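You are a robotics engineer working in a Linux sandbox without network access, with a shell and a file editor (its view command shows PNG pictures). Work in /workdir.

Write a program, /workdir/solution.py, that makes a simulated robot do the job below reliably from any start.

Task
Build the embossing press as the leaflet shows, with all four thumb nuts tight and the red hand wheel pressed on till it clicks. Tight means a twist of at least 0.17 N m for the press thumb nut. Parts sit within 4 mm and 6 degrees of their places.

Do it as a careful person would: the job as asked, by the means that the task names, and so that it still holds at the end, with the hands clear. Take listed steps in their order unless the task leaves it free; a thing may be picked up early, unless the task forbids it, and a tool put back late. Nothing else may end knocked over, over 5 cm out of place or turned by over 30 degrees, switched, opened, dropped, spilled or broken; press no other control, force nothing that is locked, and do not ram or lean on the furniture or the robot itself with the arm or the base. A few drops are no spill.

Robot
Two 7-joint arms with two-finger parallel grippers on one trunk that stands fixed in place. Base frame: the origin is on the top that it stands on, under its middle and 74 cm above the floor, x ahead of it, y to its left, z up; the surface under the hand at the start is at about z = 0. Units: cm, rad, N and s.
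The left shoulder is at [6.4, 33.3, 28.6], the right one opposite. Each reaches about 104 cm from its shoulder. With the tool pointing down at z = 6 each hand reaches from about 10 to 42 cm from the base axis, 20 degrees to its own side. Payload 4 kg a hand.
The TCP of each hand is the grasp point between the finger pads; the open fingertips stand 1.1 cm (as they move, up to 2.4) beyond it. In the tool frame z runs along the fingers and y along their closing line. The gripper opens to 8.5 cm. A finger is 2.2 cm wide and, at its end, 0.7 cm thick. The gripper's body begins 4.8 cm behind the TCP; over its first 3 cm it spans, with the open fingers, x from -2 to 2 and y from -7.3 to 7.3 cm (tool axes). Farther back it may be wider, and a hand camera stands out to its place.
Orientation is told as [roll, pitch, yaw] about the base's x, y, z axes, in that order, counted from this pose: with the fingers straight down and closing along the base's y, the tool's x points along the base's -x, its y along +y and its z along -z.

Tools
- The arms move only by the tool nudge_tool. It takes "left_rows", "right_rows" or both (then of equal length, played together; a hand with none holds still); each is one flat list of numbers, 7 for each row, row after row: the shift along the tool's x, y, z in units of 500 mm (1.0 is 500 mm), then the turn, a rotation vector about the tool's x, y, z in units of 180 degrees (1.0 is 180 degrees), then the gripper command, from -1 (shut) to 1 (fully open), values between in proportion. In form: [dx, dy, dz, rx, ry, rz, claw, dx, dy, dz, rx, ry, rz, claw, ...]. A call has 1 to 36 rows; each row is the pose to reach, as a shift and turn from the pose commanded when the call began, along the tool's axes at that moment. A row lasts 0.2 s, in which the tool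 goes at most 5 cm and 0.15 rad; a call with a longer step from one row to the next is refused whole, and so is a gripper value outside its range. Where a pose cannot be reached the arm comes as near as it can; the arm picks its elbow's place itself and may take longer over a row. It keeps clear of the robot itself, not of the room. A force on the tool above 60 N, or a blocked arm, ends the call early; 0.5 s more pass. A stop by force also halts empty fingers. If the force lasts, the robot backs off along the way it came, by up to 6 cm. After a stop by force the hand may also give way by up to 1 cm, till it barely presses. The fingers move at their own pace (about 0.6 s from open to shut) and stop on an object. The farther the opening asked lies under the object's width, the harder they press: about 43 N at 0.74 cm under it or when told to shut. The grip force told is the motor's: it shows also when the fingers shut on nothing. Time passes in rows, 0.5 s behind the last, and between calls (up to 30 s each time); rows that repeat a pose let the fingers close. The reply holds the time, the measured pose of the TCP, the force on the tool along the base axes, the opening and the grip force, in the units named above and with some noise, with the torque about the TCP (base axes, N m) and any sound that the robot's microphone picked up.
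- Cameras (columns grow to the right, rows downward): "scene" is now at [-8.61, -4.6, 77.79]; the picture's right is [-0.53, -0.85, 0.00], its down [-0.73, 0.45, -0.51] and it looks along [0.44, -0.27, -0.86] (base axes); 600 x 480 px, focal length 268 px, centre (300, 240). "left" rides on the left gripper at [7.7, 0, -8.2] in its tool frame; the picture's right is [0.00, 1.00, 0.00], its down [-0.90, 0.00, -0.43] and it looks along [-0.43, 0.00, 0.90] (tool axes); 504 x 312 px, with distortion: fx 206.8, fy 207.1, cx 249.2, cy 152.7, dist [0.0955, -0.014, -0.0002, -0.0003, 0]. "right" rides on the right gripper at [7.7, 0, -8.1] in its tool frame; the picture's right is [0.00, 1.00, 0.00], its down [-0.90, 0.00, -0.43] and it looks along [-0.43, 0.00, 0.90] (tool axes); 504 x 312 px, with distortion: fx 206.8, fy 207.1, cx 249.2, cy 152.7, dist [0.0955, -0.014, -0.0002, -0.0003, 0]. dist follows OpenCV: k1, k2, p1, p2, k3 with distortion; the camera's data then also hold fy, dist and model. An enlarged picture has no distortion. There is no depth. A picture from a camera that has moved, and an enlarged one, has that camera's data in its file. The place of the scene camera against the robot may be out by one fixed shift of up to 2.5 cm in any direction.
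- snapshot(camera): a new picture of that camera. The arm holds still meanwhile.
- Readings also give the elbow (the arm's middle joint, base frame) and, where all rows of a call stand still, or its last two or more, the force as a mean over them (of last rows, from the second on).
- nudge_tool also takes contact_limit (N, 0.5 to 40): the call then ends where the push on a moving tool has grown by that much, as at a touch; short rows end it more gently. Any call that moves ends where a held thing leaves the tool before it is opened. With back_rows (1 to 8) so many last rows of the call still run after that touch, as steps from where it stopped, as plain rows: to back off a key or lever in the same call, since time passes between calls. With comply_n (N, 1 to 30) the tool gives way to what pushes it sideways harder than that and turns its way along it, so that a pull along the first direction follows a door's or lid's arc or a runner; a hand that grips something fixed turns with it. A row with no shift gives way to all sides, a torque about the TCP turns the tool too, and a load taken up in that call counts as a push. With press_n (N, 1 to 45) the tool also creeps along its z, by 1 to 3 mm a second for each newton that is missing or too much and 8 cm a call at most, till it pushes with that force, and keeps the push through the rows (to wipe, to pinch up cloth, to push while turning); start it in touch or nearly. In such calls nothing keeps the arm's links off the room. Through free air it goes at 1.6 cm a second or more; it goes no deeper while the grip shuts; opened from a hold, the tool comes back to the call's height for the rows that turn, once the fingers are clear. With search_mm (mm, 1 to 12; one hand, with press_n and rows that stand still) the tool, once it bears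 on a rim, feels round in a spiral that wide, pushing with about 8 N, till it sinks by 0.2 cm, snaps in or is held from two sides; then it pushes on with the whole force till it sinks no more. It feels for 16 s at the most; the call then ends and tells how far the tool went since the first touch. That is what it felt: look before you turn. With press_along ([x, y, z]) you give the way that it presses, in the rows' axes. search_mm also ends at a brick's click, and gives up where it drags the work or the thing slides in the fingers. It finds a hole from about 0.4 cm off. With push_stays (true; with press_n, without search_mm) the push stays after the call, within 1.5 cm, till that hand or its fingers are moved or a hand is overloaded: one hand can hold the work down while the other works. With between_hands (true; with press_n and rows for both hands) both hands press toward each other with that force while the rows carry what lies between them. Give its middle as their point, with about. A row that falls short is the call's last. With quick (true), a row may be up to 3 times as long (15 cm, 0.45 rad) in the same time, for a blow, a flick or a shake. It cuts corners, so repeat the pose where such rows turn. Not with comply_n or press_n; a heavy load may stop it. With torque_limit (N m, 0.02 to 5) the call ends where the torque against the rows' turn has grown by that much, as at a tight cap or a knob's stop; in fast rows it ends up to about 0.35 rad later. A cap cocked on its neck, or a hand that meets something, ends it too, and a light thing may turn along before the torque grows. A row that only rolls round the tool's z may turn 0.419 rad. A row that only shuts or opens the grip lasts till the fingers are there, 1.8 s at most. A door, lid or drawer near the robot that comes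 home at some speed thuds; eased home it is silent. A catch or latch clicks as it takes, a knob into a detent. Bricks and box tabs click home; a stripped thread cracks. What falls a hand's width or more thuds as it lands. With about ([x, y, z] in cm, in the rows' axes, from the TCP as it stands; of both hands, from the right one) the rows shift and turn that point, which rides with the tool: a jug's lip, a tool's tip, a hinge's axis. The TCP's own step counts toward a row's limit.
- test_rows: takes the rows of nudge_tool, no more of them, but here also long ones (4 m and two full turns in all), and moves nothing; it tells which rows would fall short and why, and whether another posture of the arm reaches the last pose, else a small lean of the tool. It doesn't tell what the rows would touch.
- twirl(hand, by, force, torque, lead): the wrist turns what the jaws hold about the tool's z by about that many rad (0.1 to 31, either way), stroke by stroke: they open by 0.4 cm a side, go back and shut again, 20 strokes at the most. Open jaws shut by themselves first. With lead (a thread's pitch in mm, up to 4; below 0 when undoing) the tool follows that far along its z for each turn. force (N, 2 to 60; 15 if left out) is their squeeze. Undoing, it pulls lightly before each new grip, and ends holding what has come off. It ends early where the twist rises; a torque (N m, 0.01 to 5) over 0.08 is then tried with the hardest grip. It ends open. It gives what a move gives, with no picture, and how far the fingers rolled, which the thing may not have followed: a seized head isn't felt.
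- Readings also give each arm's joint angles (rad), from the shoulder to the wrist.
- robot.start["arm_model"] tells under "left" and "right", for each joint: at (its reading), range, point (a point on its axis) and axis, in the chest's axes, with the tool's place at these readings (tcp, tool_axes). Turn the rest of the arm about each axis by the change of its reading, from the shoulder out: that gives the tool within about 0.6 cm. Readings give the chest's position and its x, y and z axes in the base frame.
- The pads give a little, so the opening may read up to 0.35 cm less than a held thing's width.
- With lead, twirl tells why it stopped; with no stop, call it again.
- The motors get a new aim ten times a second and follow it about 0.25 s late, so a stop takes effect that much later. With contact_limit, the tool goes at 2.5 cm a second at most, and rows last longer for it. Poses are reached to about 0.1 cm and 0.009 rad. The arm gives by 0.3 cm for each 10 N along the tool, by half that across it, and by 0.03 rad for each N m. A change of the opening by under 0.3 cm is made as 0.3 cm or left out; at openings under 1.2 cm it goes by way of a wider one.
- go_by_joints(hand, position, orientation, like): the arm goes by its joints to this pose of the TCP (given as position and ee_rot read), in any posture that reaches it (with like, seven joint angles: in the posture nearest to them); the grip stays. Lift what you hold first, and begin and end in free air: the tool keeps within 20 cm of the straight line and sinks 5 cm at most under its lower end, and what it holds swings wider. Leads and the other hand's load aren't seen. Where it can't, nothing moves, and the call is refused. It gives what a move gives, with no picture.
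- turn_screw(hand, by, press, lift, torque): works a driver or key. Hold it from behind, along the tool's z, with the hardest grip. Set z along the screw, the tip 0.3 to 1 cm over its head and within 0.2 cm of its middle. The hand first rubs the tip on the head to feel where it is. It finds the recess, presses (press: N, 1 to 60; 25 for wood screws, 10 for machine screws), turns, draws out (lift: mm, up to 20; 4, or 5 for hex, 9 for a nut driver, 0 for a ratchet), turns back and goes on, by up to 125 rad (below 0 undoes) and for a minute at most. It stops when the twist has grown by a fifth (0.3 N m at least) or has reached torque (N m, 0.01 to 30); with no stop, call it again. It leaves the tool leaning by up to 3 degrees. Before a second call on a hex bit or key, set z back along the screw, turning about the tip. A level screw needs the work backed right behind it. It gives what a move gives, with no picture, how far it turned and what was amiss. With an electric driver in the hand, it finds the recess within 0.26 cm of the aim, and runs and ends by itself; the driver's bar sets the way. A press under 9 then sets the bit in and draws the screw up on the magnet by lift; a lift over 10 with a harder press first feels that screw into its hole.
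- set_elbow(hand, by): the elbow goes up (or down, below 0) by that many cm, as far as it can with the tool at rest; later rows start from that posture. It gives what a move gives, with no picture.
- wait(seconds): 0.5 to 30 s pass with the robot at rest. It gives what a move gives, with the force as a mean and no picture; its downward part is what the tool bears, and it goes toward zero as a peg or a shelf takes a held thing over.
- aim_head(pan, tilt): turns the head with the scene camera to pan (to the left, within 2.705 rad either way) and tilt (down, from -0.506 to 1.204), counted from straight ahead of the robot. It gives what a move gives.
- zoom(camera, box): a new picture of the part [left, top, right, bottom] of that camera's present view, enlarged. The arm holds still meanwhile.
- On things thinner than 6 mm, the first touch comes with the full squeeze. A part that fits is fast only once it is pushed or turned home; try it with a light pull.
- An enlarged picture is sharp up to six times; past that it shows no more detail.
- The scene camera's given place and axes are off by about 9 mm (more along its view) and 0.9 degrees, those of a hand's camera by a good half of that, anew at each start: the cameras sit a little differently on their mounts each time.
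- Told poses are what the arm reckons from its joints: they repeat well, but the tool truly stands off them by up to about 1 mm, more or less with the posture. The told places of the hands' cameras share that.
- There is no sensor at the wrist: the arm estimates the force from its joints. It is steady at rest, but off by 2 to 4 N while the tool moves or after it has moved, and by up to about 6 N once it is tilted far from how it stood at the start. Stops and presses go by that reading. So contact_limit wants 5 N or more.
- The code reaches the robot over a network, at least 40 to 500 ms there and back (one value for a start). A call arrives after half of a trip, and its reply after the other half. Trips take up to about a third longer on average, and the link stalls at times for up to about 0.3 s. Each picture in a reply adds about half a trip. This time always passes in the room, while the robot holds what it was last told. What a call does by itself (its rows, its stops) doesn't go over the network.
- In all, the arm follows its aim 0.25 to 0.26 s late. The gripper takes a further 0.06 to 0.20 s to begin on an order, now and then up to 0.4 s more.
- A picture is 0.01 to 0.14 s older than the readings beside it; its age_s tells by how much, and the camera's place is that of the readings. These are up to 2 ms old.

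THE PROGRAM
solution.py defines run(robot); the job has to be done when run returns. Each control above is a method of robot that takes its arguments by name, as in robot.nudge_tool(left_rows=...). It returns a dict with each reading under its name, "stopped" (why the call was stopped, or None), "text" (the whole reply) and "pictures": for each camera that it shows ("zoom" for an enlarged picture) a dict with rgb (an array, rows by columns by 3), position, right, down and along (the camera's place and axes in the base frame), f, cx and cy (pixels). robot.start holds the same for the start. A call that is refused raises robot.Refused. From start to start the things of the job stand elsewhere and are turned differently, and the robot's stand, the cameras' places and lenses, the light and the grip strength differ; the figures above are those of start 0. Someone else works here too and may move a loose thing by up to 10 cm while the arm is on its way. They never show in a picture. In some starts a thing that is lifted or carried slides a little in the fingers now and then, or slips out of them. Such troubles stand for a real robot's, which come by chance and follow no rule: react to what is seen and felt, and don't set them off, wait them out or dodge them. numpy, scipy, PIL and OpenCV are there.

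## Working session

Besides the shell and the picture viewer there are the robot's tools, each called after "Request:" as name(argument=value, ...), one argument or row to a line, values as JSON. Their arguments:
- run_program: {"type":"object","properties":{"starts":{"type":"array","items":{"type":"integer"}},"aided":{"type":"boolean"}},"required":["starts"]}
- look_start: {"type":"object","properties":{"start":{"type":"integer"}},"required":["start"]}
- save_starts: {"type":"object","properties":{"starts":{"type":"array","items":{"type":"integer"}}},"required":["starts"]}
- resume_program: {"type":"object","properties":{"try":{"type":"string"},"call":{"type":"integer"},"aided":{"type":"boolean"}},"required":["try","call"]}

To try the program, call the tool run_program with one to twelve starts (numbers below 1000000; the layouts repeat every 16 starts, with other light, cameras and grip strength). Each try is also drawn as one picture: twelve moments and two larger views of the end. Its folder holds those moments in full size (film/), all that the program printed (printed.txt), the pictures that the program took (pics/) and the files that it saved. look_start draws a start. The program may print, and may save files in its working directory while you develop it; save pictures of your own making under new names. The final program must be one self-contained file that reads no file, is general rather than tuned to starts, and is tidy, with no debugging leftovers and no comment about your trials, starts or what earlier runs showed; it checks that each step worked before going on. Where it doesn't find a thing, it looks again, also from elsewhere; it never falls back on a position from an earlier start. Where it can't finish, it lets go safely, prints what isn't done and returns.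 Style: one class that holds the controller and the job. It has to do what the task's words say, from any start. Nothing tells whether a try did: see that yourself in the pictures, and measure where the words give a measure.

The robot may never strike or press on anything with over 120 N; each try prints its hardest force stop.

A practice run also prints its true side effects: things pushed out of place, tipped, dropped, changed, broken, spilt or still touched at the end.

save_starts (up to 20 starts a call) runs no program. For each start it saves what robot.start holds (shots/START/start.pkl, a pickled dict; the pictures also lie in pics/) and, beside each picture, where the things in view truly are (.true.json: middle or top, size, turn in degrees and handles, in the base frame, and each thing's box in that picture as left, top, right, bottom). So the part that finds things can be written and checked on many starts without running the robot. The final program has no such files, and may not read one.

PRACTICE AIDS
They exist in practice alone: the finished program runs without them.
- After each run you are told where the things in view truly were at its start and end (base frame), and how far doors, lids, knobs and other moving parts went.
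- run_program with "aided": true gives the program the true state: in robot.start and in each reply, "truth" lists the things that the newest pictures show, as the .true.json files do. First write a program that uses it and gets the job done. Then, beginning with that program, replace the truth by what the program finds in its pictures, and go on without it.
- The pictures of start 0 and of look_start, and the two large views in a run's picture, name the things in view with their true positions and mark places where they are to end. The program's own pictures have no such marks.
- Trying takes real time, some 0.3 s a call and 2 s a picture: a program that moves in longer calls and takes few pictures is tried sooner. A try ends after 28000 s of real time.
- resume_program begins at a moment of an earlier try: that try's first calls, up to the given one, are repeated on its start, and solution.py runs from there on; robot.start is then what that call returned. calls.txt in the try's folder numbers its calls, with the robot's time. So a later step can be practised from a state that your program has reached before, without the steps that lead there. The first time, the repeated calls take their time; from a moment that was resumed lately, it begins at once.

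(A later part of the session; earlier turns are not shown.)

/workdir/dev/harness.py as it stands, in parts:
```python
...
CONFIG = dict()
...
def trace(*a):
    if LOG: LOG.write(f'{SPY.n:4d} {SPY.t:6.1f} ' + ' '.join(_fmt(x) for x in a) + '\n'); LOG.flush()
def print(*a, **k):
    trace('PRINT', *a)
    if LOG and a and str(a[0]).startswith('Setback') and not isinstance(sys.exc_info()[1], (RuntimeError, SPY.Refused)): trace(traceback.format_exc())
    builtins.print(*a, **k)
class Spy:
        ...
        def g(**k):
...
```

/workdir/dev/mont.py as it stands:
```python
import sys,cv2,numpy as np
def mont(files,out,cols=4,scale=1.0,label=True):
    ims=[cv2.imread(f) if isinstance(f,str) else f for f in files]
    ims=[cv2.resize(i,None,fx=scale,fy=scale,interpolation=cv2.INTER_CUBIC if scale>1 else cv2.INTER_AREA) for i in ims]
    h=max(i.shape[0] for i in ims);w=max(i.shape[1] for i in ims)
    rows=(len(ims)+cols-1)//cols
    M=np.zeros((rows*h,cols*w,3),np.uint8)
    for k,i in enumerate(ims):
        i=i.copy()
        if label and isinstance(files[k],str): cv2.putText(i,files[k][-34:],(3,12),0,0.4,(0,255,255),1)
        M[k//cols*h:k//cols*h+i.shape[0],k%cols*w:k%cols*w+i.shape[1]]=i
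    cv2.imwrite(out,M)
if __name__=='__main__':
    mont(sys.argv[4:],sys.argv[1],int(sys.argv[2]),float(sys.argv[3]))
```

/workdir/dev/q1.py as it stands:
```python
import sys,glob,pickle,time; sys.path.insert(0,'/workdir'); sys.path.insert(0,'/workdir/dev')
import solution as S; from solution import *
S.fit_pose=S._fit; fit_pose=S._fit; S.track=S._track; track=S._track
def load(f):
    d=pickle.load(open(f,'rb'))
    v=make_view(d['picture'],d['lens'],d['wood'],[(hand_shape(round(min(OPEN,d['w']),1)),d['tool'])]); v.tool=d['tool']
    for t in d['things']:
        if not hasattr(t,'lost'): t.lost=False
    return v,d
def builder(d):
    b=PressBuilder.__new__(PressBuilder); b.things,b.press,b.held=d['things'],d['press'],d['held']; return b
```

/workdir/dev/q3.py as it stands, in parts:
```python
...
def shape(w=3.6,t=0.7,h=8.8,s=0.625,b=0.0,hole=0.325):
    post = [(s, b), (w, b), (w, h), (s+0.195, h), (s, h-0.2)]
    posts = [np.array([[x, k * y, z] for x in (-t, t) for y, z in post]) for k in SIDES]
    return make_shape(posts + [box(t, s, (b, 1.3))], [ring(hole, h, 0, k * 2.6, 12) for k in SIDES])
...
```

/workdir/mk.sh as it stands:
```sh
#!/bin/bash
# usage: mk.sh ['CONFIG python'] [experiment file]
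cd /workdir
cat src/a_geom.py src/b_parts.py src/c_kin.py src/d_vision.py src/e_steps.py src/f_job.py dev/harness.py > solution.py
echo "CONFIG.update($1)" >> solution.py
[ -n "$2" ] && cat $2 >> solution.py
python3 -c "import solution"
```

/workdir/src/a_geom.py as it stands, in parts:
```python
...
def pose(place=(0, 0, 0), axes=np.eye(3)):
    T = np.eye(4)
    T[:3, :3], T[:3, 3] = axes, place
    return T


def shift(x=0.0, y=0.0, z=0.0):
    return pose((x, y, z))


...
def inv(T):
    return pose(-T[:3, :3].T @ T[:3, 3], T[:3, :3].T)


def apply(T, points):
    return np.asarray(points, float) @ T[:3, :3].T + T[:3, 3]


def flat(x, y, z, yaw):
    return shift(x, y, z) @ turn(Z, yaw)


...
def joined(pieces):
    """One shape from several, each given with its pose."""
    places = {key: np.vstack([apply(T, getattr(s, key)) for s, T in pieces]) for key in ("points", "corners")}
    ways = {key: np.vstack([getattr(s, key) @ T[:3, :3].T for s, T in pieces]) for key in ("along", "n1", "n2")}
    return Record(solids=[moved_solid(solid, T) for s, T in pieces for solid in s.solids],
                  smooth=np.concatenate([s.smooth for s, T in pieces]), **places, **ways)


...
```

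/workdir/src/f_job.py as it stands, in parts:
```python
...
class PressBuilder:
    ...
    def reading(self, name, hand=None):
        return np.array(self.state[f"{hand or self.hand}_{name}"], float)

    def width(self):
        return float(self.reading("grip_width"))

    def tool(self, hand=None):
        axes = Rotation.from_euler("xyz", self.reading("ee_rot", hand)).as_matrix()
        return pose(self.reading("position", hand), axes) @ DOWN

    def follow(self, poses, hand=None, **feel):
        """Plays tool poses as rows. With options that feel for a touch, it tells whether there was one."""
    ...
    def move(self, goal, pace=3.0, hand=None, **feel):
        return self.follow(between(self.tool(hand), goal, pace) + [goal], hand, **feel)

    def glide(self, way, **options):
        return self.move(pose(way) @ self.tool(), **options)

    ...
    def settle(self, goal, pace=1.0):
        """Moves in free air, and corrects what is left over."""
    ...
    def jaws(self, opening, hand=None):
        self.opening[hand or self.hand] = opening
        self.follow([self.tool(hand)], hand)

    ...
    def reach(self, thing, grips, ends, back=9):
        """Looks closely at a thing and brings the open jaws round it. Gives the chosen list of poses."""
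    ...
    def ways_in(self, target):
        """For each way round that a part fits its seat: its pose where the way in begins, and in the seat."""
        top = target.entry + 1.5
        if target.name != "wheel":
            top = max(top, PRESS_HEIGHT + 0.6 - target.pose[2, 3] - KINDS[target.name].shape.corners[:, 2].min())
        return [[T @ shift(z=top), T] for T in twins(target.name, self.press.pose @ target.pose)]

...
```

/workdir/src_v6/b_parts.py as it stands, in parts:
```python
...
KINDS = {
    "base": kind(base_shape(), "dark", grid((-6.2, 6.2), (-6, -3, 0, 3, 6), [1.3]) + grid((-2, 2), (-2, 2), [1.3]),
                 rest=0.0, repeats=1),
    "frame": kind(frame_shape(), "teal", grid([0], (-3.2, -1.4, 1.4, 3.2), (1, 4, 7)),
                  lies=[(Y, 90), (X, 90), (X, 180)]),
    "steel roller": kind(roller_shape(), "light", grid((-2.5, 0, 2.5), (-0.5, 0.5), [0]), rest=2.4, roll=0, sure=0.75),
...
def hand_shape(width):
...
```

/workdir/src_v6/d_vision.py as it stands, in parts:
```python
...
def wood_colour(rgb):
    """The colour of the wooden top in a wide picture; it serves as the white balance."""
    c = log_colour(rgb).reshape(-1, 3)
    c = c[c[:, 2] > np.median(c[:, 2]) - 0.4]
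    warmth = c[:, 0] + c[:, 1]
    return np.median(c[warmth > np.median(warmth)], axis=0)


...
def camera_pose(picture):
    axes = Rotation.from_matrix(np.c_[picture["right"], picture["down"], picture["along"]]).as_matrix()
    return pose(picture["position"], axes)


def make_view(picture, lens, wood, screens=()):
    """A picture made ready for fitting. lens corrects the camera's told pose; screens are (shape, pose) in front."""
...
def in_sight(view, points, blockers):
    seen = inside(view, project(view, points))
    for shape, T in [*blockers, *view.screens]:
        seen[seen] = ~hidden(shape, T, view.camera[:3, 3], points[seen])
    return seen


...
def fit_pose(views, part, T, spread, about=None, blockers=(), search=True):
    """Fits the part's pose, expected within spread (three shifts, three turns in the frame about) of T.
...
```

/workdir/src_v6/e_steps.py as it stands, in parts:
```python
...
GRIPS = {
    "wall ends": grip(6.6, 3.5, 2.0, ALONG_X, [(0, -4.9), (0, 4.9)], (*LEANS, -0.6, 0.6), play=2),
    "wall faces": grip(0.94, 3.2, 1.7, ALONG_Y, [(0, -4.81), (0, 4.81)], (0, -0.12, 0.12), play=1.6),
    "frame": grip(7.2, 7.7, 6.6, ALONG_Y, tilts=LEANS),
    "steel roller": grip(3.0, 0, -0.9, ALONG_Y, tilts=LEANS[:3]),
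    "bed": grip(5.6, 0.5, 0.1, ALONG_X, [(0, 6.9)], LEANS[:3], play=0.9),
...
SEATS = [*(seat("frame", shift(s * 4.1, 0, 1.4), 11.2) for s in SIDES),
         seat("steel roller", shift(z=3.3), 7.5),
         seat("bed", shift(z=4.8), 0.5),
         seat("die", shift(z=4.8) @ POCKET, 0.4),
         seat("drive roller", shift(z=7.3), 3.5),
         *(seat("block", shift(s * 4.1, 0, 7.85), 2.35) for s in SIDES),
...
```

View /workdir/dev/m.png

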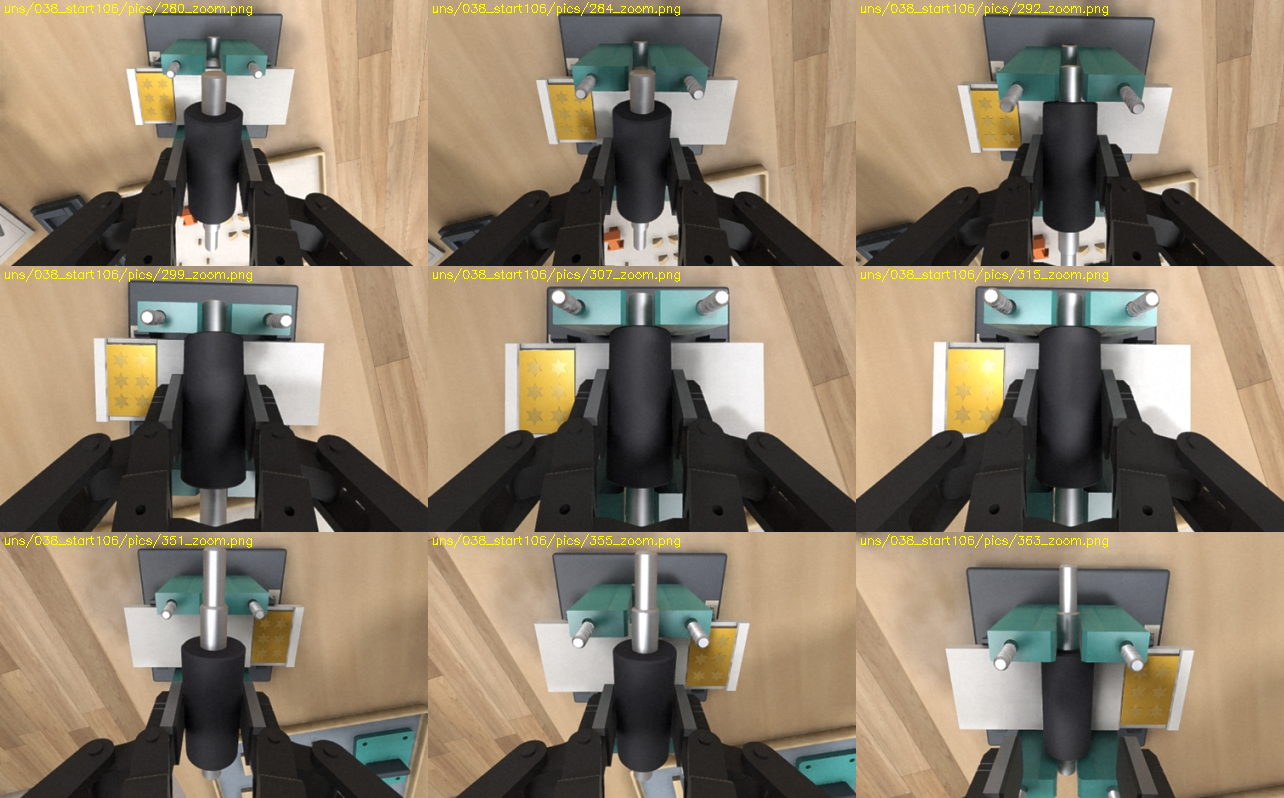

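```bash
cd /workdir && ./mk.sh "keep=True" && cat > dev/q22.py <<'EOF'
from q13 import *
import json,os
def pic(run,n):
    d=json.load(open(f'/workdir/runs/{run}/pics/{n:03d}_zoom.json')); d={k:(np.array(v) if isinstance(v,list) else v) for k,v in d.items()}
    d['rgb']=cv2.imread(f'/workdir/runs/{run}/pics/{n:03d}_zoom.png')[...,::-1].copy(); return d
def bed_history(run,P,first=200):
    ns=sorted(int(f.split('/')[-1][:-9]) for f in glob.glob(f'/workdir/runs/{run}/pics/*_zoom.png'))
    wood=wood_colour(pic(run,ns[0])['rgb'])
    mount=pose((7.7,0,-8.1),Rotation.from_matrix(np.c_[[0,1,0],[-.9,0,-.43],[-.43,0,.9]]).as_matrix())
    firm=[(KINDS['base'].shape,np.eye(4))]+[(KINDS['frame'].shape,s.pose) for s in SEATS[:2]]
    ms=[Record(**vars(KINDS['base'])|dict(shape=joined(f),colour='dark or teal')) for f in (firm,firm+[(KINDS['top plate'].shape,shift(z=10.2))])]
    for n in ns:
        if n<first: continue
        d=pic(run,n); v=make_view(d,np.eye(4),wood,[(hand_shape(4.0),camera_pose(d)@inv(mount))])
        if in_sight(v,apply(P,KINDS['bed'].shape.corners+4.8*Z),[]).mean()<0.4: continue
        fs=[fit_pose([v],m,P,(0.7,0.7,0.5,0.02,0.02,0.02)) for m in ms]; k=int(np.argmax([f.support for f in fs])); f=fs[k]
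        if f.support<0.55: continue
        b=fit_pose([v],KINDS['bed'],f.pose@shift(z=4.8),(0.05,0.3,0,0,0,0.005),f.pose,[(ms[k].shape,f.pose)])
        print(f'{n}{"T" if k else ""}:{(inv(f.pose)@b.pose)[1,3]*10:.1f}({b.support:.1f})',end=' ',flush=True)
    print()
if __name__=='__main__':
    for run,P in (('038_start103',flat(35.4,-38.9,0,np.radians(-102))),('038_start102',flat(36,-36.3,0,np.radians(-96))),('038_start97',flat(35.4,-38.4,0,np.radians(-101)))):
        print(run); bed_history(run,P)
EOF
cd dev && python3 q22.py
```

```text
038_start103
211:-2.2(0.9) 237:-2.2(0.8) 242:-2.3(0.7) 249:-1.8(0.7) 253:-2.3(0.8) 296:-1.7(0.7) 300:0.8(0.7) 321:-1.7(0.7) 325:-1.6(0.7) 355T:-0.0(0.9) 367T:-2.2(0.8) 379T:-2.1(0.8) 407T:-2.4(0.8) 418T:-1.6(0.8) 446T:-2.1(0.9) 457T:-2.3(0.9) 484T:-2.4(0.7) 495T:-2.4(0.8) 523T:-2.3(0.6) 
038_start102
203:-1.1(0.2) 207:11.9(0.3) 216:-6.3(0.1) 243:-0.8(0.7) 257:-2.1(0.9) 282:-2.2(0.8) 286:-2.3(0.7) 293:-2.1(0.7) 297:-2.0(0.8) 310:-1.8(0.7) 314:-1.5(0.7) 335:-1.9(0.7) 340:-1.5(0.7) 369T:4.5(0.8) 378T:-0.0(0.6) 391T:-1.9(0.7) 403T:-2.1(0.7) 431T:-1.9(0.9) 443T:-0.9(0.8) 471T:-1.8(0.7) 478T:-2.1(0.7) 482T:-1.9(0.7) 510T:-1.9(0.7) 521T:-2.1(0.7) 
038_start97
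211:1.0(0.7) 226:-0.1(0.9) 252:1.4(0.8) 256:1.4(0.7) 264:1.2(0.7) 268:1.3(0.8) 281:1.1(0.7) 285:1.8(0.7) 307:0.8(0.7) 311:1.9(0.7) 341T:-0.0(0.9) 354T:1.7(0.9) 362T:1.0(0.9) 366T:2.3(0.9) 394T:2.1(0.9) 405T:1.6(0.9) 435T:0.8(0.9) 442T:1.3(0.8) 446T:1.8(0.8) 474T:1.0(0.9) 485T:1.4(0.9) 
```

```bash
cd /workdir/dev && cat > seen.py <<'EOF'
# for each run: the last picture before the top plate is taken (both blocks, die), picked as the last close look with two orange blobs
import sys,glob,cv2,numpy as np,json
from mont import mont
ims=[]
for run in sys.argv[1:]:
    calls=[l.split() for l in open(f'/workdir/runs/{run}/calls.txt')]
    zs=[int(c[0]) for c in calls if c[3]=='zoom']; tw=next(int(c[0]) for c in calls if c[3]=='twirl')
    fs=sorted(glob.glob(f'/workdir/runs/{run}/pics/*_zoom.png'),key=lambda f:int(f.split('/')[-1][:-9]))
    fs=[f for f,z in zip(fs,zs) if z<tw][-16:]; best=None
    for f in fs:
        im=cv2.imread(f); b,g,r=np.log(im.astype(float)+8).transpose(2,0,1)
        o=((r-g>0.5)&(g-b>0.25)&(r>4.2)).astype(np.uint8); n,_,st,c=cv2.connectedComponentsWithStats(cv2.morphologyEx(o,cv2.MORPH_OPEN,np.ones((3,3))))
        a=np.sort(st[1:,4])[::-1]; teal=((g-r)>0.2).mean()
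        if len(a)>1 and a[1]>40 and teal>0.02: best=im
    im=cv2.imread(fs[-8]) if best is None else best
    cv2.putText(im,run,(3,16),0,0.6,(0,255,255),2); ims.append(im)
mont(ims,'m.png',4,0.7)
EOF
python3 seen.py $(for s in $(seq 97 108); do echo 038_start$s; done)
```

```text
(no output)
```

View /workdir/dev/m.png

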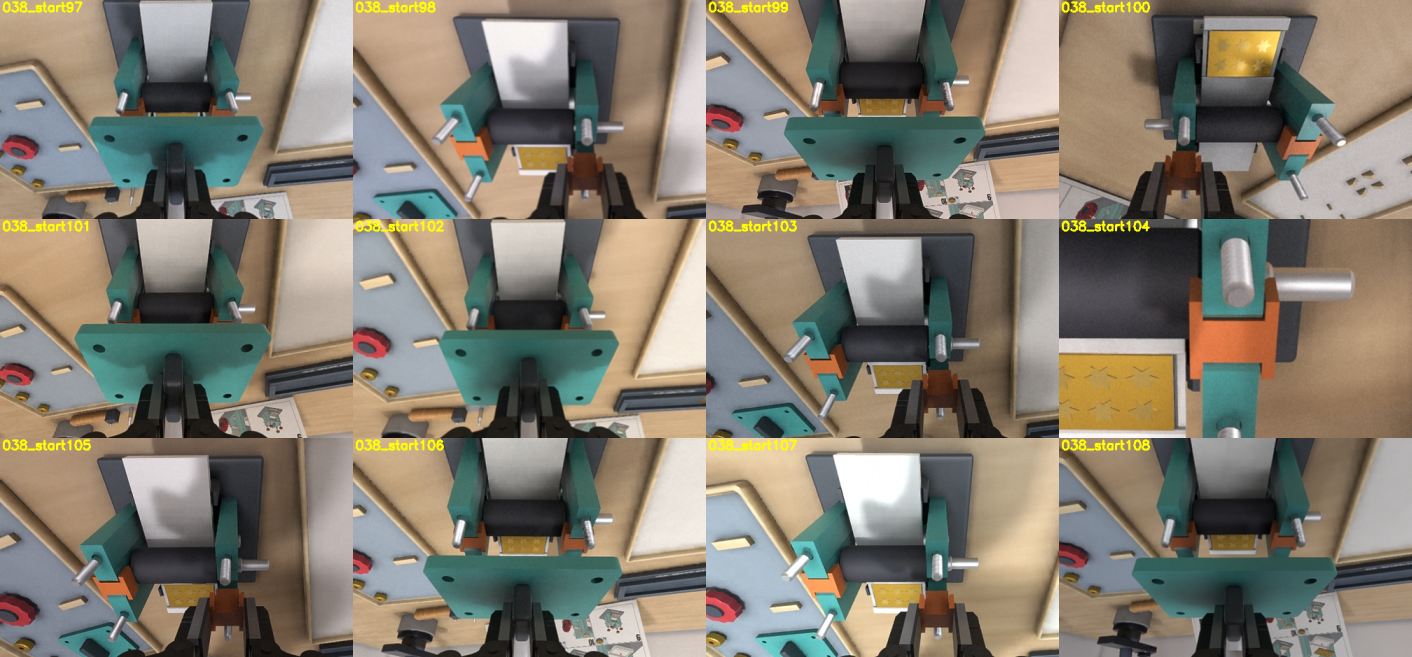

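```bash
cd /workdir && cat runs/0{1[89],2*,3*}_start*/log.txt | grep " lower " | sed 's/^ *[0-9]* *[0-9.]* lower //' | awk '{k=""; for(i=1;i<=NF;i++){ if($i=="True"||$i=="False"){k=k" "$i" "$(i+1); break}; k=k" "$i}; c[k]++} END{for(k in c) print k, c[k]}' | sort; grep -l "lower drive roller False\|lower steel roller False" runs/0{1[89],2*,3*}_start*/log.txt; ./mk.sh "keep=True,no_twirl=True,last=9"
```

```text
 bed True 0 37
 bed True 1 1
 block False 16 1
 block False 6 4
 block True 0 45
 block True 1 12
 block True 10 1
 block True 19 1
 block True 2 1
 block True 3 3
 block True 4 2
 block True 5 5
 block True 8 1
 die True 0 37
 die True 1 1
 drive roller True 0 31
 drive roller True 1 3
 drive roller True 4 1
 frame False 1 30
 frame True 0 58
 frame True 1 16
 frame True 2 4
 frame True 3 3
 frame True 4 1
 frame True 5 4
 nut False 16 3
 nut False 28 2
 nut False 6 13
 nut True 0 94
 nut True 1 23
 nut True 10 2
 nut True 11 1
 nut True 15 1
 nut True 2 2
 nut True 24 1
 nut True 4 1
 nut True 6 2
 nut True 7 3
 nut True 8 1
 nut True 9 1
 steel roller True 0 41
 top plate False 1 2
 top plate False 10 2
 top plate False 16 2
 top plate False 28 1
 top plate False 6 2
 top plate False 7 1
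 top plate False 8 2
 top plate True 0 3
 top plate True 1 20
 top plate True 2 2
 top plate True 3 1
 top plate True 4 5
 top plate True 5 2
 top plate True 6 1
 wheel False 6 1
 wheel True 0 27
 wheel True 1 4
 wheel True 2 1cat: 'runs/01[89]_start*/log.txt': No such file or directory
grep: runs/01[89]_start*/log.txt: No such file or directory
```

Request:
run_program(
  starts=[106],
)

```text
start 106: the program ran to its end; ended at 809 s after 348 calls; force stops 0; side effects: none; picture: runs/039_start106/film.png
truly, at the start (base frame, cm): embossing press base middle [19.7, -40.4, 6.3], turned 0.0 degrees; teal side frame middle [21.5, -73.9, 5.0], turned 86.0 degrees; orange pressure block middle [19.8, -60.8, 1.7], turned 86.0 degrees; teal side frame middle [21.8, -68.4, 5.0], turned 86.0 degrees; orange pressure block middle [25.3, -61.1, 1.7], turned 86.0 degrees; steel roller middle [31.4, -67.0, 2.4], turned 102.0 degrees; black drive roller middle [38.9, -67.4, 2.4], turned -103.0 degrees; white press bed middle [31.5, -20.6, 1.9], turned 85.0 degrees; brass star die middle [37.6, -13.8, 1.6], turned 85.0 degrees; teal top plate middle [17.8, -16.1, 2.1], turned 85.0 degrees; press thumb nut middle [17.3, -4.7, 1.3], turned 85.0 degrees; press thumb nut middle [23.1, -5.2, 1.3], turned 85.0 degrees; press thumb nut middle [28.9, -5.7, 1.3], turned 85.0 degrees; press thumb nut middle [34.7, -6.2, 1.3], turned 85.0 degrees; red hand wheel middle [29.2, -12.4, 1.7], turned 85.0 degrees; press roller tray middle [30.4, -67.0, 0.9], turned 86.0 degrees
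truly, at the end (base frame, cm): embossing press base middle [34.9, -42.8, 6.3], turned -108.0 degrees; teal side frame middle [33.6, -46.7, 5.8], turned 72.0 degrees; orange pressure block middle [19.8, -60.8, 1.7], turned 86.0 degrees; teal side frame middle [36.1, -38.8, 5.8], turned 72.0 degrees; orange pressure block middle [25.3, -61.1, 1.7], turned 86.0 degrees; black drive roller middle [34.6, -43.7, 7.3], turned -18.0 degrees; white press bed middle [34.8, -42.7, 5.3], turned -109.0 degrees; brass star die middle [30.0, -41.1, 5.5], turned -109.0 degrees; teal top plate middle [17.8, -16.1, 2.1], turned 85.0 degrees; press thumb nut middle [17.3, -4.7, 1.3], turned 85.0 degrees; press thumb nut middle [23.1, -5.2, 1.3], turned 85.0 degrees; press thumb nut middle [28.9, -5.7, 1.3], turned 85.0 degrees; press thumb nut middle [34.7, -6.2, 1.3], turned 85.0 degrees; red hand wheel middle [29.2, -12.4, 1.7], turned 85.0 degrees; press roller tray middle [30.4, -67.0, 0.9], turned 86.0 degrees; press bed tray middle [27.6, -13.4, 0.8], turned 85.0 degrees
Setback: stopped in row 1 (right hand): the held thing left the tool; the commanded pose is now the measured one.
Setback: the die is not where it was.
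Setback: stopped in row 1 (right hand): the held thing left the tool; the commanded pose is now the measured one.
The press is built.
```

```bash
cd /workdir && sed -n '/=== 7/,$p' runs/039_start106/log.txt | cut -c1-200; grep -l "PRINT Setback: row 1\|PRINT Setback: row" runs/0*/log.txt
```

```text
 206  467.4 === 7 fit the die cpu 40
 210  477.6   recheck die trust [1.02 0.5 ] score 1.02 [-0.02 0.02 -0. ]
 216  489.7 # nudge_tool | row 1: the held thing left the tool
 216  489.7 PRINT Setback: row 1: the held thing left the tool.
 218  493.7 === 7 fit the die cpu 41
 218  493.7   plan die 4.80 cost 7.85 hindrance 5
 218  493.7   plan die 4.80 cost 7.85 hindrance 5
 221  508.3   recheck die trust [0.51 0.46] score 0.45 [0. 0. 0.]
 221  508.3 PRINT Setback: the die is not where it was.
 222  511.2 === 7 fit the die cpu 42
 222  511.2 find die [ 37.53 -13.9  1.4  84.97  0. ]
 228  525.6   examine die [ 37.53 -13.9  1.4  84.97  0. ] -> [ 38.02 -10.54  1.11 85.11 11.08] trust 0.96 ev 467
 228  525.6 found die [ 38.02 -10.54  1.07 85.11 11.08]
 228  525.6   plan die 4.80 cost inf hindrance inf
 228  525.6 set aside die [ 38.02 -10.54  1.07 85.11 11.08]
 232  537.0   spare 11.08 cost 3.57
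 232  537.0   plan die 3.20 cost inf hindrance inf
 232  537.0   spare 11.08 cost 3.57
 235  551.1   recheck die trust [0.88] score 0.84 [-0.03 -0.01 0. ]
 241  562.9 take die 3.20 (3.2) lean 14.38 radial 39.47
 241  562.9 put down [ 37.55 -13.88  1.4  85.12  0. ]
 247  577.7 find die [ 37.61 -13.88  1.48 85.27  0.02]
 254  589.8   examine die [ 37.61 -13.88  1.48 85.27  0.02] -> [ 37.57 -13.83  1.49 85.1  1.52] trust 0.88 ev 377
 254  589.8 found die [ 37.57 -13.83  1.45 85.1  1.52]
 258  615.9   recheck die trust [0.97 0.49] score 0.97 [-0.  0.01 0. ]
 264  627.9 # nudge_tool | row 1: the held thing left the tool
 264  627.9 PRINT Setback: row 1: the held thing left the tool.
 266  631.7 === 7 fit the die cpu 64
 266  631.7   plan die 4.80 cost 7.85 hindrance 5
 266  631.7   plan die 4.80 cost 7.85 hindrance 5
 269  646.3   recheck die trust [0.96 0.52] score 0.92 [ 1.  -0.17 0. ]
 269  646.3   plan die 4.80 cost 10.89 hindrance 8
 273  654.2   recheck die trust [1.02 0.55] score 1.01 [0.01 0.01 0. ]
 279  666.1 take die 4.80 (4.8) lean 1.56 radial 37.86
 283  679.6   track die trust 0.71 sup [0.67 0.61 0.72] [-0.01 -0.05 0.  0.  0.01 -0. ]
 283  679.6   track press trust 1.14 sup [0.85 0.85] [-0.  0.09 -0.01 -0.  -0.  0. ]
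 283  679.6   track bed trust 1.01 sup [0.86 0.86] [ 0.02 -0.2  0.  0.  0.  -0. ]
 283  679.6   bed at [ 0.02 -0.2 ]
 287  685.7   track die trust 1.01 sup [0.96] [-0.  -0.01 0.  0.  0.  -0. ]
 287  685.7   track press trust 1.07 sup [0.77 0.77] [-0.01 0.  -0.04 -0.  -0.  0. ]
 287  685.7   track bed trust 1.06 sup [0.9] [ 0.02 -0.03 0.  0.  0.  -0. ]
 287  685.7   bed at [ 0.04 -0.24]
 291  692.4 lower die True 0 0.01
 294  695.0   track die trust 0.93 sup [0.88] [ 0.03 -0.05 0.  0.  0.02 0.01]
 294  695.0 === 8 fit the drive roller cpu 67
 298  705.5   recheck drive roller trust [1.08 0.27 0.96 0.29] score 1.00 [-0.03 0.  -0. ]
 304  717.8 take drive roller 3.01 (3.0) lean 0.11 radial 48.43
 308  726.8   track drive roller trust 1.17 sup [0.85 0.85] [-0.04 -0.09 -0.01 -0.  -0.01 -0. ]
 308  726.8   track press trust 1.22 sup [0.88] [ 0.  -0.  -0.01 0.  -0.  -0. ]
 312  731.6   track drive roller trust 1.20 sup [0.87 0.87] [-0.01 -0.01 0.  -0.  -0.  -0. ]
 312  731.6   track press trust 1.20 sup [0.87 0.87] [-0.  0.  -0.02 0.  -0.  -0. ]
 317  746.1 # nudge_tool | the right : [-0.04, 0.14, -0.57] / row 12: SANK
 318  747.3 lower drive roller False 1 3.13 2.58
 319  747.3   track drive roller trust 1.13 sup [0.49 0.49 0.82] [-0.05 -0.  -0.2 -0.  -0.26 -0. ]
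 319  747.3   track press trust 1.19 sup [0.86 0.86] [-0.02 -0.01 -0.02 0.  -0.  0. ]
 324  764.3 # nudge_tool | the right : [0.06, 0.25, 0.01] / row 12: SANK
 324  764.3 lower drive roller True 1 2.02 0.07
 327  766.9   track drive roller trust 1.20 sup [0.89] [ 0.04 0.07 -0.05 -0.  0.  0.01]
 327  766.9 === 9 centre the bed cpu 69
 331  774.4   track press trust 1.11 sup [0.86 0.86] [ 0.08 0.06 0.  0.  -0.  0. ]
 331  774.4   track bed trust 1.02 sup [0.87 0.87] [-0.06 -0.01 0.  -0.  -0.  -0. ]
 331  774.4   bed at [-0.03 -0.24]
 331  774.4   plan bed 5.60 cost 1.73 hindrance 0.75
 334  783.6   recheck bed trust [0.98] score 0.90 [-0.05 -0.02 -0. ]
 347  806.9   track press trust 1.12 sup [0.85 0.85] [-0.01 -0.02 0.02 -0.  -0.  -0. ]
 347  806.9   track bed trust 0.86 sup [0.84 0.84] [ 0.01 -0.07 0.  -0.  0.  -0. ]
 347  806.9   bed at [-0.02 -0.07]
 348  808.9 PRINT The press is built.
 348  808.9 end cpu 71 [ 34.87 -42.9   0.  -107.96  0. ]
runs/023_start72/log.txt
runs/023_start73/log.txt
runs/023_start74/log.txt
runs/030_start85/log.txt
runs/030_start86/log.txt
runs/030_start90/log.txt
runs/035_start93/log.txt
runs/035_start95/log.txt
runs/039_start106/log.txt
```

```bash
cd /workdir && grep -h "PRINT Setback: row" runs/0{23,30}*/log.txt | cut -c1-150; grep -h "left the tool" runs/0*/log.txt | grep "#" | cut -c14-120 | sort | uniq -c | sort -rn | head -20; sed -n 208,220p runs/039_start106/calls.txt; cd dev; R=../runs/039_start106; python3 mont.py m.png 3 0.55 $R/fit_0210.jpg $R/fit_0221.jpg $R/fit_0225.jpg $R/fit_0258.jpg $R/fit_0269.jpg $R/fit_0283.jpg $R/fit_0312.jpg $R/fit_0319.jpg $R/fit_0327.jpg
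```

```text
 282  614.4 PRINT Setback: row 1: the held thing left the tool.
 397  856.9 PRINT Setback: row 2: the force on the tool passed its limit at 71 N (the readings are from after the stop).
 402  864.5 PRINT Setback: row 2: the force on the tool passed its limit at 74 N (the readings are from after the stop).
 423  918.4 PRINT Setback: row 2: the force on the tool passed its limit at 68 N (the readings are from after the stop).
 253  550.5 PRINT Setback: row 2: the held thing left the tool.
 294  655.2 PRINT Setback: row 3: the force on the tool passed its limit at 68 N (the readings are from after the stop).
 299  663.2 PRINT Setback: row 3: the force on the tool passed its limit at 76 N (the readings are from after the stop).
 304  670.9 PRINT Setback: row 3: the force on the tool passed its limit at 79 N (the readings are from after the stop).
 309  678.9 PRINT Setback: row 3: the force on the tool passed its limit at 82 N (the readings are from after the stop).
 314  686.9 PRINT Setback: row 3: the force on the tool passed its limit at 60 N (the readings are from after the stop).
 319  694.9 PRINT Setback: row 2: the force on the tool passed its limit at 60 N (the readings are from after the stop).
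 322  700.2 PRINT Setback: row 4: the force on the tool passed its limit at 60 N (the readings are from after the stop).
 258  570.6 PRINT Setback: row 5: the force on the tool passed its limit at 60 N (the readings are from after the stop).
 264  586.2 PRINT Setback: row 5: the force on the tool passed its limit at 60 N (the readings are from after the stop).
 270  601.4 PRINT Setback: row 5: the force on the tool passed its limit at 60 N (the readings are from after the stop).
 276  616.7 PRINT Setback: row 5: the force on the tool passed its limit at 60 N (the readings are from after the stop).
 282  632.1 PRINT Setback: row 5: the force on the tool passed its limit at 60 N (the readings are from after the stop).
 295  677.9 PRINT Setback: row 1 steps farther than a row can; nothing moved.
 218  540.4 PRINT Setback: row 1: the held thing left the tool.
  55  132.0 PRINT Setback: row 4: the held thing left the tool.
      4  nudge_tool | row 1: the held thing left the tool
      3  nudge_tool | row 5: the held thing left the tool
      2  nudge_tool | row 4: the held thing left the tool
      2  nudge_tool | row 2: the held thing left the tool
      1  nudge_tool | row 7: the held thing left the tool
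      1  nudge_tool | row 27: the held thing left the tool
      1  nudge_tool | row 20: the held thing left the tool
      1  nudge_tool | heard: thud / row 27: the held thing left the tool
208 473.3 s go_by_joints
209 477.6 s nudge_tool
210 477.8 s zoom
211 480.8 s nudge_tool
212 484.0 s nudge_tool
213 485.4 s nudge_tool
214 486.6 s nudge_tool
215 487.8 s nudge_tool
216 489.7 s nudge_tool
217 491.4 s nudge_tool
218 493.7 s nudge_tool
219 504.0 s go_by_joints
220 508.3 s nudge_tool
```

View /workdir/dev/m.png

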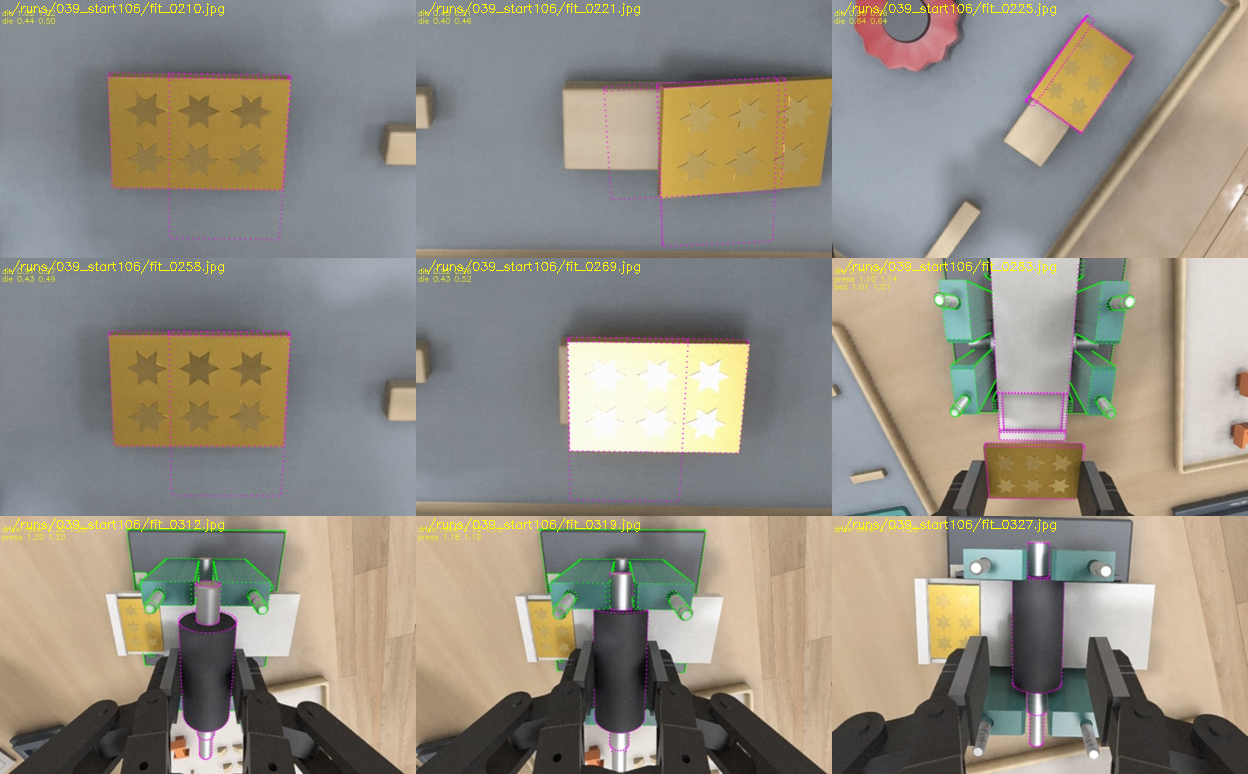

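```bash
cd /workdir && for f in runs/0*/log.txt; do grep -B2 "# nudge_tool.*left the tool" $f | grep -v "^--" | cut -c1-130 | awk -v f=$f '{l[NR]=$0} /left the tool/{print f, "|", l[NR-1], "|", $0}' | sed 's/runs.//; s/.log.txt//; s/the held thing left the tool//' | cut -c1-210; done; echo; grep -h "take die" runs/0*/log.txt | awk '{print $5,$6,$8}' | sort | uniq -c | sort -k2 | awk '{printf "%s×%s/%s ", $1,$2,$4}'; echo; grep -h "lower die" runs/0*/log.txt | awk '{printf "%s ", $7}'
```

```text
020_start62 |  113  260.0 take frame 7.20 lean 0.00 radial 34.13 |  115  267.9 # nudge_tool | row 27: 
022_start57 |  689 1483.4 TRIAL 0.3 [-0.3  0.05] nut True 1 1.57 0.41 |  690 1485.5 # nudge_tool | row 7: 
022_start61 |  726 1433.1 take nut 2.39 lean 0.11 radial 33.76 |  727 1434.5 # nudge_tool | row 5: 
023_start72 |  274  600.4   recheck die trust [1.04 0.43] score 1.04 [ 0.04 -0.02 0. ] |  282  614.4 # nudge_tool | row 1: 
023_start73 |  252  549.2 PRINT Setback: the die slipped out of the fingers. |  253  550.5 # nudge_tool | row 2: 
025_start79 |  235  717.9 take frame 7.19 (7.2) lean 0.26 radial 33.85 |  237  725.5 # nudge_tool | heard: thud / row 27: 
025_start79 |  253  768.2 take frame 7.19 (7.2) lean 0.85 radial 30.21 |  255  771.6 # nudge_tool | row 5: 
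030_start86 |  214  530.1   recheck die trust [1.01 0.49] score 1.01 [-0.03 0.01 0. ] |  218  540.4 # nudge_tool | row 1: 
030_start87 |  251  566.1   bed at [-0.03 -0.35] |  252  567.4 # nudge_tool | row 2: 
030_start90 |   53  125.6 take base 6.60 (6.6) lean 34.32 radial 18.49 |   54  130.5 # nudge_tool | row 20: 
030_start90 |   54  130.5 PRINT Setback: the base slipped out of the fingers. |   55  132.0 # nudge_tool | row 4: 
030_start90 |  430  928.5 take nut 2.23 (2.35) lean 0.46 radial 35.55 |  431  930.3 # nudge_tool | row 5: 
035_start91 |  387  800.1 take nut 2.24 (2.35) lean 0.11 radial 39.95 |  389  803.0 # nudge_tool | row 4: 
039_start106 |  210  477.6   recheck die trust [1.02 0.5 ] score 1.02 [-0.02 0.02 -0. ] |  216  489.7 # nudge_tool | row 1: 
039_start106 |  258  615.9   recheck die trust [0.97 0.49] score 0.97 [-0.  0.01 0. ] |  264  627.9 # nudge_tool | row 1: 

1×3.20/14.38 1×4.79/0.26 1×4.79/1.60 3×4.79/radial 3×4.80/0.11 2×4.80/0.16 1×4.80/0.21 2×4.80/0.26 2×4.80/0.37 1×4.80/0.41 1×4.80/0.42 1×4.80/0.53 1×4.80/1.56 1×4.80/4.64 14×4.80/radial 1×4.81/0.06 1×4.81/0.41 1×4.81/0.42 1×4.81/1.78 1×4.81/2.72 5×4.81/radial 
0.02 -0.00 0.10 -0.03 0.08 -0.09 -0.04 -0.06 -0.02 0.03 -0.03 0.01 0.00 0.00 0.11 -0.00 -0.02 0.00 0.02 -0.09 0.04 -0.03 -0.06 -0.01 -0.04 0.03 0.08 -0.06 0.09 -0.04 -0.07 0.03 -0.10 0.11 -0.02 -0.00 0.34 0.01 0.01 
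```

```bash
cd /workdir && cat > dev/x5.py <<'EOF'
def experiment(b):
    die = next(t for t in b.things if t.name == 'die'); g = GRIPS['die']
    b.reach(die, g, lambda: b.ways_in(SEATS[4])); G = b.tool()
    for dz in CONFIG['dzs']:
        for ask in CONFIG['asks']:
            b.settle(shift(z=dz) @ G)
            try:
                b.jaws(ask); w = b.width(); f = b.reading('wrist_force'); z = b.tool()[2, 3] - G[2, 3]
                b.glide(0.6 * Z); b.follow([b.tool()] * 10); w2 = b.width(); b.move(shift(z=dz + 0.02) @ G, pace=0.2)
                trace('TRY', dz, ask, 'width', w, w2, 'grip', float(b.reading('gripper_force')), 'force', f, 'z', z)
            except RuntimeError as e:
                trace('OUT', dz, ask, str(e)); return
            b.jaws(g.opening)
            if abs(w2 - 4.8) > 0.3: return
EOF
./mk.sh "keep=True,resume='/workdir/runs/039_start106/state_0206.pkl',dzs=[-0.25,-0.2,-0.15,-0.1,-0.05,0,0,0.05,0.1,0.15,0.2,0.25],asks=[4.55]" dev/x5.py
```

```text
(no output)
```

Request:
resume_program(
  try="039_start106",
  call=206,
)

```text
start 106: the program ran to its end; ended at 629 s after 105 calls; force stops 0; side effects: none; picture: runs/040_start106/film.png
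truly, at the start (base frame, cm): embossing press base middle [19.7, -40.4, 6.3], turned 0.0 degrees; teal side frame middle [21.5, -73.9, 5.0], turned 86.0 degrees; orange pressure block middle [19.8, -60.8, 1.7], turned 86.0 degrees; teal side frame middle [21.8, -68.4, 5.0], turned 86.0 degrees; orange pressure block middle [25.3, -61.1, 1.7], turned 86.0 degrees; steel roller middle [31.4, -67.0, 2.4], turned 102.0 degrees; black drive roller middle [38.9, -67.4, 2.4], turned -103.0 degrees; white press bed middle [31.5, -20.6, 1.9], turned 85.0 degrees; brass star die middle [37.6, -13.8, 1.6], turned 85.0 degrees; teal top plate middle [17.8, -16.1, 2.1], turned 85.0 degrees; press thumb nut middle [17.3, -4.7, 1.3], turned 85.0 degrees; press thumb nut middle [23.1, -5.2, 1.3], turned 85.0 degrees; press thumb nut middle [28.9, -5.7, 1.3], turned 85.0 degrees; press thumb nut middle [34.7, -6.2, 1.3], turned 85.0 degrees; red hand wheel middle [29.2, -12.4, 1.7], turned 85.0 degrees; press roller tray middle [30.4, -67.0, 0.9], turned 86.0 degrees
truly, at the end (base frame, cm): embossing press base middle [34.9, -42.8, 6.3], turned -108.0 degrees; teal side frame middle [33.6, -46.6, 5.8], turned 72.0 degrees; teal side frame middle [36.1, -38.9, 5.8], turned 72.0 degrees; black drive roller middle [38.9, -67.4, 2.4], turned -5.0 degrees; white press bed middle [34.7, -42.8, 5.3], turned -108.0 degrees; brass star die middle [38.0, -12.7, 1.6], turned 91.0 degrees; teal top plate middle [17.8, -16.1, 2.1], turned 85.0 degrees; press thumb nut middle [17.3, -4.7, 1.3], turned 85.0 degrees; press thumb nut middle [23.1, -5.2, 1.3], turned 85.0 degrees; press thumb nut middle [28.9, -5.7, 1.3], turned 85.0 degrees; press thumb nut middle [34.7, -6.2, 1.3], turned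 85.0 degrees; red hand wheel middle [29.2, -12.4, 1.7], turned 85.0 degrees; press bed tray middle [27.6, -13.4, 0.8], turned 85.0 degrees; roller handle middle [6.0, -13.9, 2.5], turned 90.0 degrees
```

```bash
cd /workdir && cut -c1-160 runs/040_start106/log.txt; ./mk.sh "keep=True,resume='/workdir/runs/039_start106/state_0206.pkl',dzs=[-0.25,-0.25,-0.2,-0.2,-0.15,-0.15,-0.1,-0.1,-0.05,-0.05,0,0,0.05,0.1,0.15,0.2,0.25],asks=[0]" dev/x5.py
```

```text
 210  477.3   recheck die trust [1.01 0.5 ] score 1.01 [-0.01 0.  -0. ]
 222  497.8 TRY -0.25 4.55 width 4.80 4.80 grip 16.80 force [1.2 0.2 0. ] z -0.31
 230  509.8 TRY -0.20 4.55 width 4.80 4.80 grip 17.40 force [ 2. -0.1 0.4] z -0.10
 238  521.5 TRY -0.15 4.55 width 4.80 4.80 grip 17.20 force [1. 0.7 0.6] z -0.08
 246  533.6 TRY -0.10 4.55 width 4.80 4.80 grip 17.30 force [1.2 1.1 0. ] z -0.04
 254  545.2 TRY -0.05 4.55 width 4.80 4.80 grip 17.30 force [ 0.7 0.6 -0.1] z -0.05
 262  557.0 TRY 0 4.55 width 4.80 4.80 grip 17.30 force [ 0.2 -0.1 0.2] z 0.03
 270  568.8 TRY 0 4.55 width 4.80 4.80 grip 17.70 force [ 0.6 -0.4 -0.4] z 0.03
 278  580.5 TRY 0.05 4.55 width 4.80 4.80 grip 17.30 force [ 0.5 0.8 -0.8] z 0.03
 286  592.2 TRY 0.10 4.55 width 4.80 4.80 grip 16.80 force [1.6 1.3 0.2] z 0.04
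 294  604.7 TRY 0.15 4.55 width 4.61 4.61 grip 0.60 force [1.8 1.4 0.9] z 0.17
 302  616.1 TRY 0.20 4.55 width 4.51 4.51 grip 0.70 force [1. 1.1 0.1] z 0.21
 310  627.5 TRY 0.25 4.55 width 4.51 4.51 grip 0.30 force [0.9 0.4 0.4] z 0.22
 311  628.7 end cpu 2 [ 34.76 -42.82  0.  -108.2   0. ]
```

Request:
resume_program(
  try="039_start106",
  call=206,
)

```text
start 106: the program ran to its end; ended at 656 s after 119 calls; force stops 0; side effects: ep die is still touched; picture: runs/041_start106/film.png
truly, at the start (base frame, cm): embossing press base middle [19.7, -40.4, 6.3], turned 0.0 degrees; teal side frame middle [21.5, -73.9, 5.0], turned 86.0 degrees; orange pressure block middle [19.8, -60.8, 1.7], turned 86.0 degrees; teal side frame middle [21.8, -68.4, 5.0], turned 86.0 degrees; orange pressure block middle [25.3, -61.1, 1.7], turned 86.0 degrees; steel roller middle [31.4, -67.0, 2.4], turned 102.0 degrees; black drive roller middle [38.9, -67.4, 2.4], turned -103.0 degrees; white press bed middle [31.5, -20.6, 1.9], turned 85.0 degrees; brass star die middle [37.6, -13.8, 1.6], turned 85.0 degrees; teal top plate middle [17.8, -16.1, 2.1], turned 85.0 degrees; press thumb nut middle [17.3, -4.7, 1.3], turned 85.0 degrees; press thumb nut middle [23.1, -5.2, 1.3], turned 85.0 degrees; press thumb nut middle [28.9, -5.7, 1.3], turned 85.0 degrees; press thumb nut middle [34.7, -6.2, 1.3], turned 85.0 degrees; red hand wheel middle [29.2, -12.4, 1.7], turned 85.0 degrees; press roller tray middle [30.4, -67.0, 0.9], turned 86.0 degrees
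truly, at the end (base frame, cm): embossing press base middle [34.9, -42.8, 6.3], turned -108.0 degrees; teal side frame middle [33.6, -46.6, 5.8], turned 72.0 degrees; teal side frame middle [36.1, -38.9, 5.8], turned 72.0 degrees; black drive roller middle [38.9, -67.4, 2.4], turned -5.0 degrees; white press bed middle [34.7, -42.8, 5.3], turned -108.0 degrees; brass star die middle [37.3, -16.0, 1.6], turned 90.0 degrees; teal top plate middle [17.8, -16.0, 2.1], turned 85.0 degrees; press thumb nut middle [17.3, -4.7, 1.3], turned 85.0 degrees; press thumb nut middle [23.1, -5.2, 1.3], turned 85.0 degrees; press thumb nut middle [28.9, -5.7, 1.3], turned 85.0 degrees; press thumb nut middle [34.7, -6.2, 1.3], turned 85.0 degrees; red hand wheel middle [29.2, -12.3, 1.7], turned 85.0 degrees; press bed tray middle [27.6, -13.4, 0.8], turned 85.0 degrees; roller handle middle [6.0, -13.9, 2.5], turned 90.0 degrees
```

```bash
cd /workdir && cut -c1-160 runs/041_start106/log.txt
```

```text
 210  477.2   recheck die trust [1.03 0.5 ] score 1.03 [-0.02 -0.  -0. ]
 222  498.5 TRY -0.25 0 width 4.80 4.80 grip 35.90 force [ 1.  0.3 -0.8] z -0.29
 228  508.2 TRY -0.25 0 width 4.80 4.80 grip 35.70 force [ 1.9 0.5 -0.3] z -0.23
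 234  518.1 TRY -0.20 0 width 4.80 4.80 grip 35.60 force [2.1 0.8 0.2] z -0.21
 242  530.4 TRY -0.20 0 width 4.80 4.80 grip 35.80 force [ 0.7 1. -0.4] z -0.22
 250  542.2 TRY -0.15 0 width 4.80 4.80 grip 35.40 force [0.8 1.2 0.8] z -0.11
 258  554.3 TRY -0.15 0 width 4.80 4.80 grip 35.70 force [1.3 0.6 0.5] z -0.19
 266  566.3 TRY -0.10 0 width 4.80 4.80 grip 35.60 force [ 0.3 1.1 -0.6] z 0.00
 274  578.5 TRY -0.10 0 width 4.80 4.80 grip 35.90 force [ 1.3 1.8 -0.1] z -0.15
 280  588.1 TRY -0.05 0 width 4.80 4.80 grip 35.50 force [ 1.4 1.6 -0.2] z -0.05
 288  600.6 TRY -0.05 0 width 4.80 4.80 grip 35.60 force [1.9 1.2 0. ] z -0.11
 296  612.6 TRY 0 0 width 4.80 4.80 grip 35.70 force [0.5 1.3 0.5] z -0.02
 304  624.5 TRY 0 0 width 4.80 4.80 grip 35.60 force [0.8 1. 0.2] z 0.02
 311  635.4 TRY 0.05 0 width 4.80 4.80 grip 35.10 force [1.2 1.8 0.4] z 0.07
 319  647.5 TRY 0.10 0 width 4.80 4.80 grip 35.30 force [0.7 0.6 0.5] z 0.18
 325  655.4 # nudge_tool | row 2: the held thing left the tool
 325  655.4 OUT 0.15 0 row 2: the held thing left the tool
 325  655.4 end cpu 2 [ 34.76 -42.82  0.  -108.2   0. ]
```

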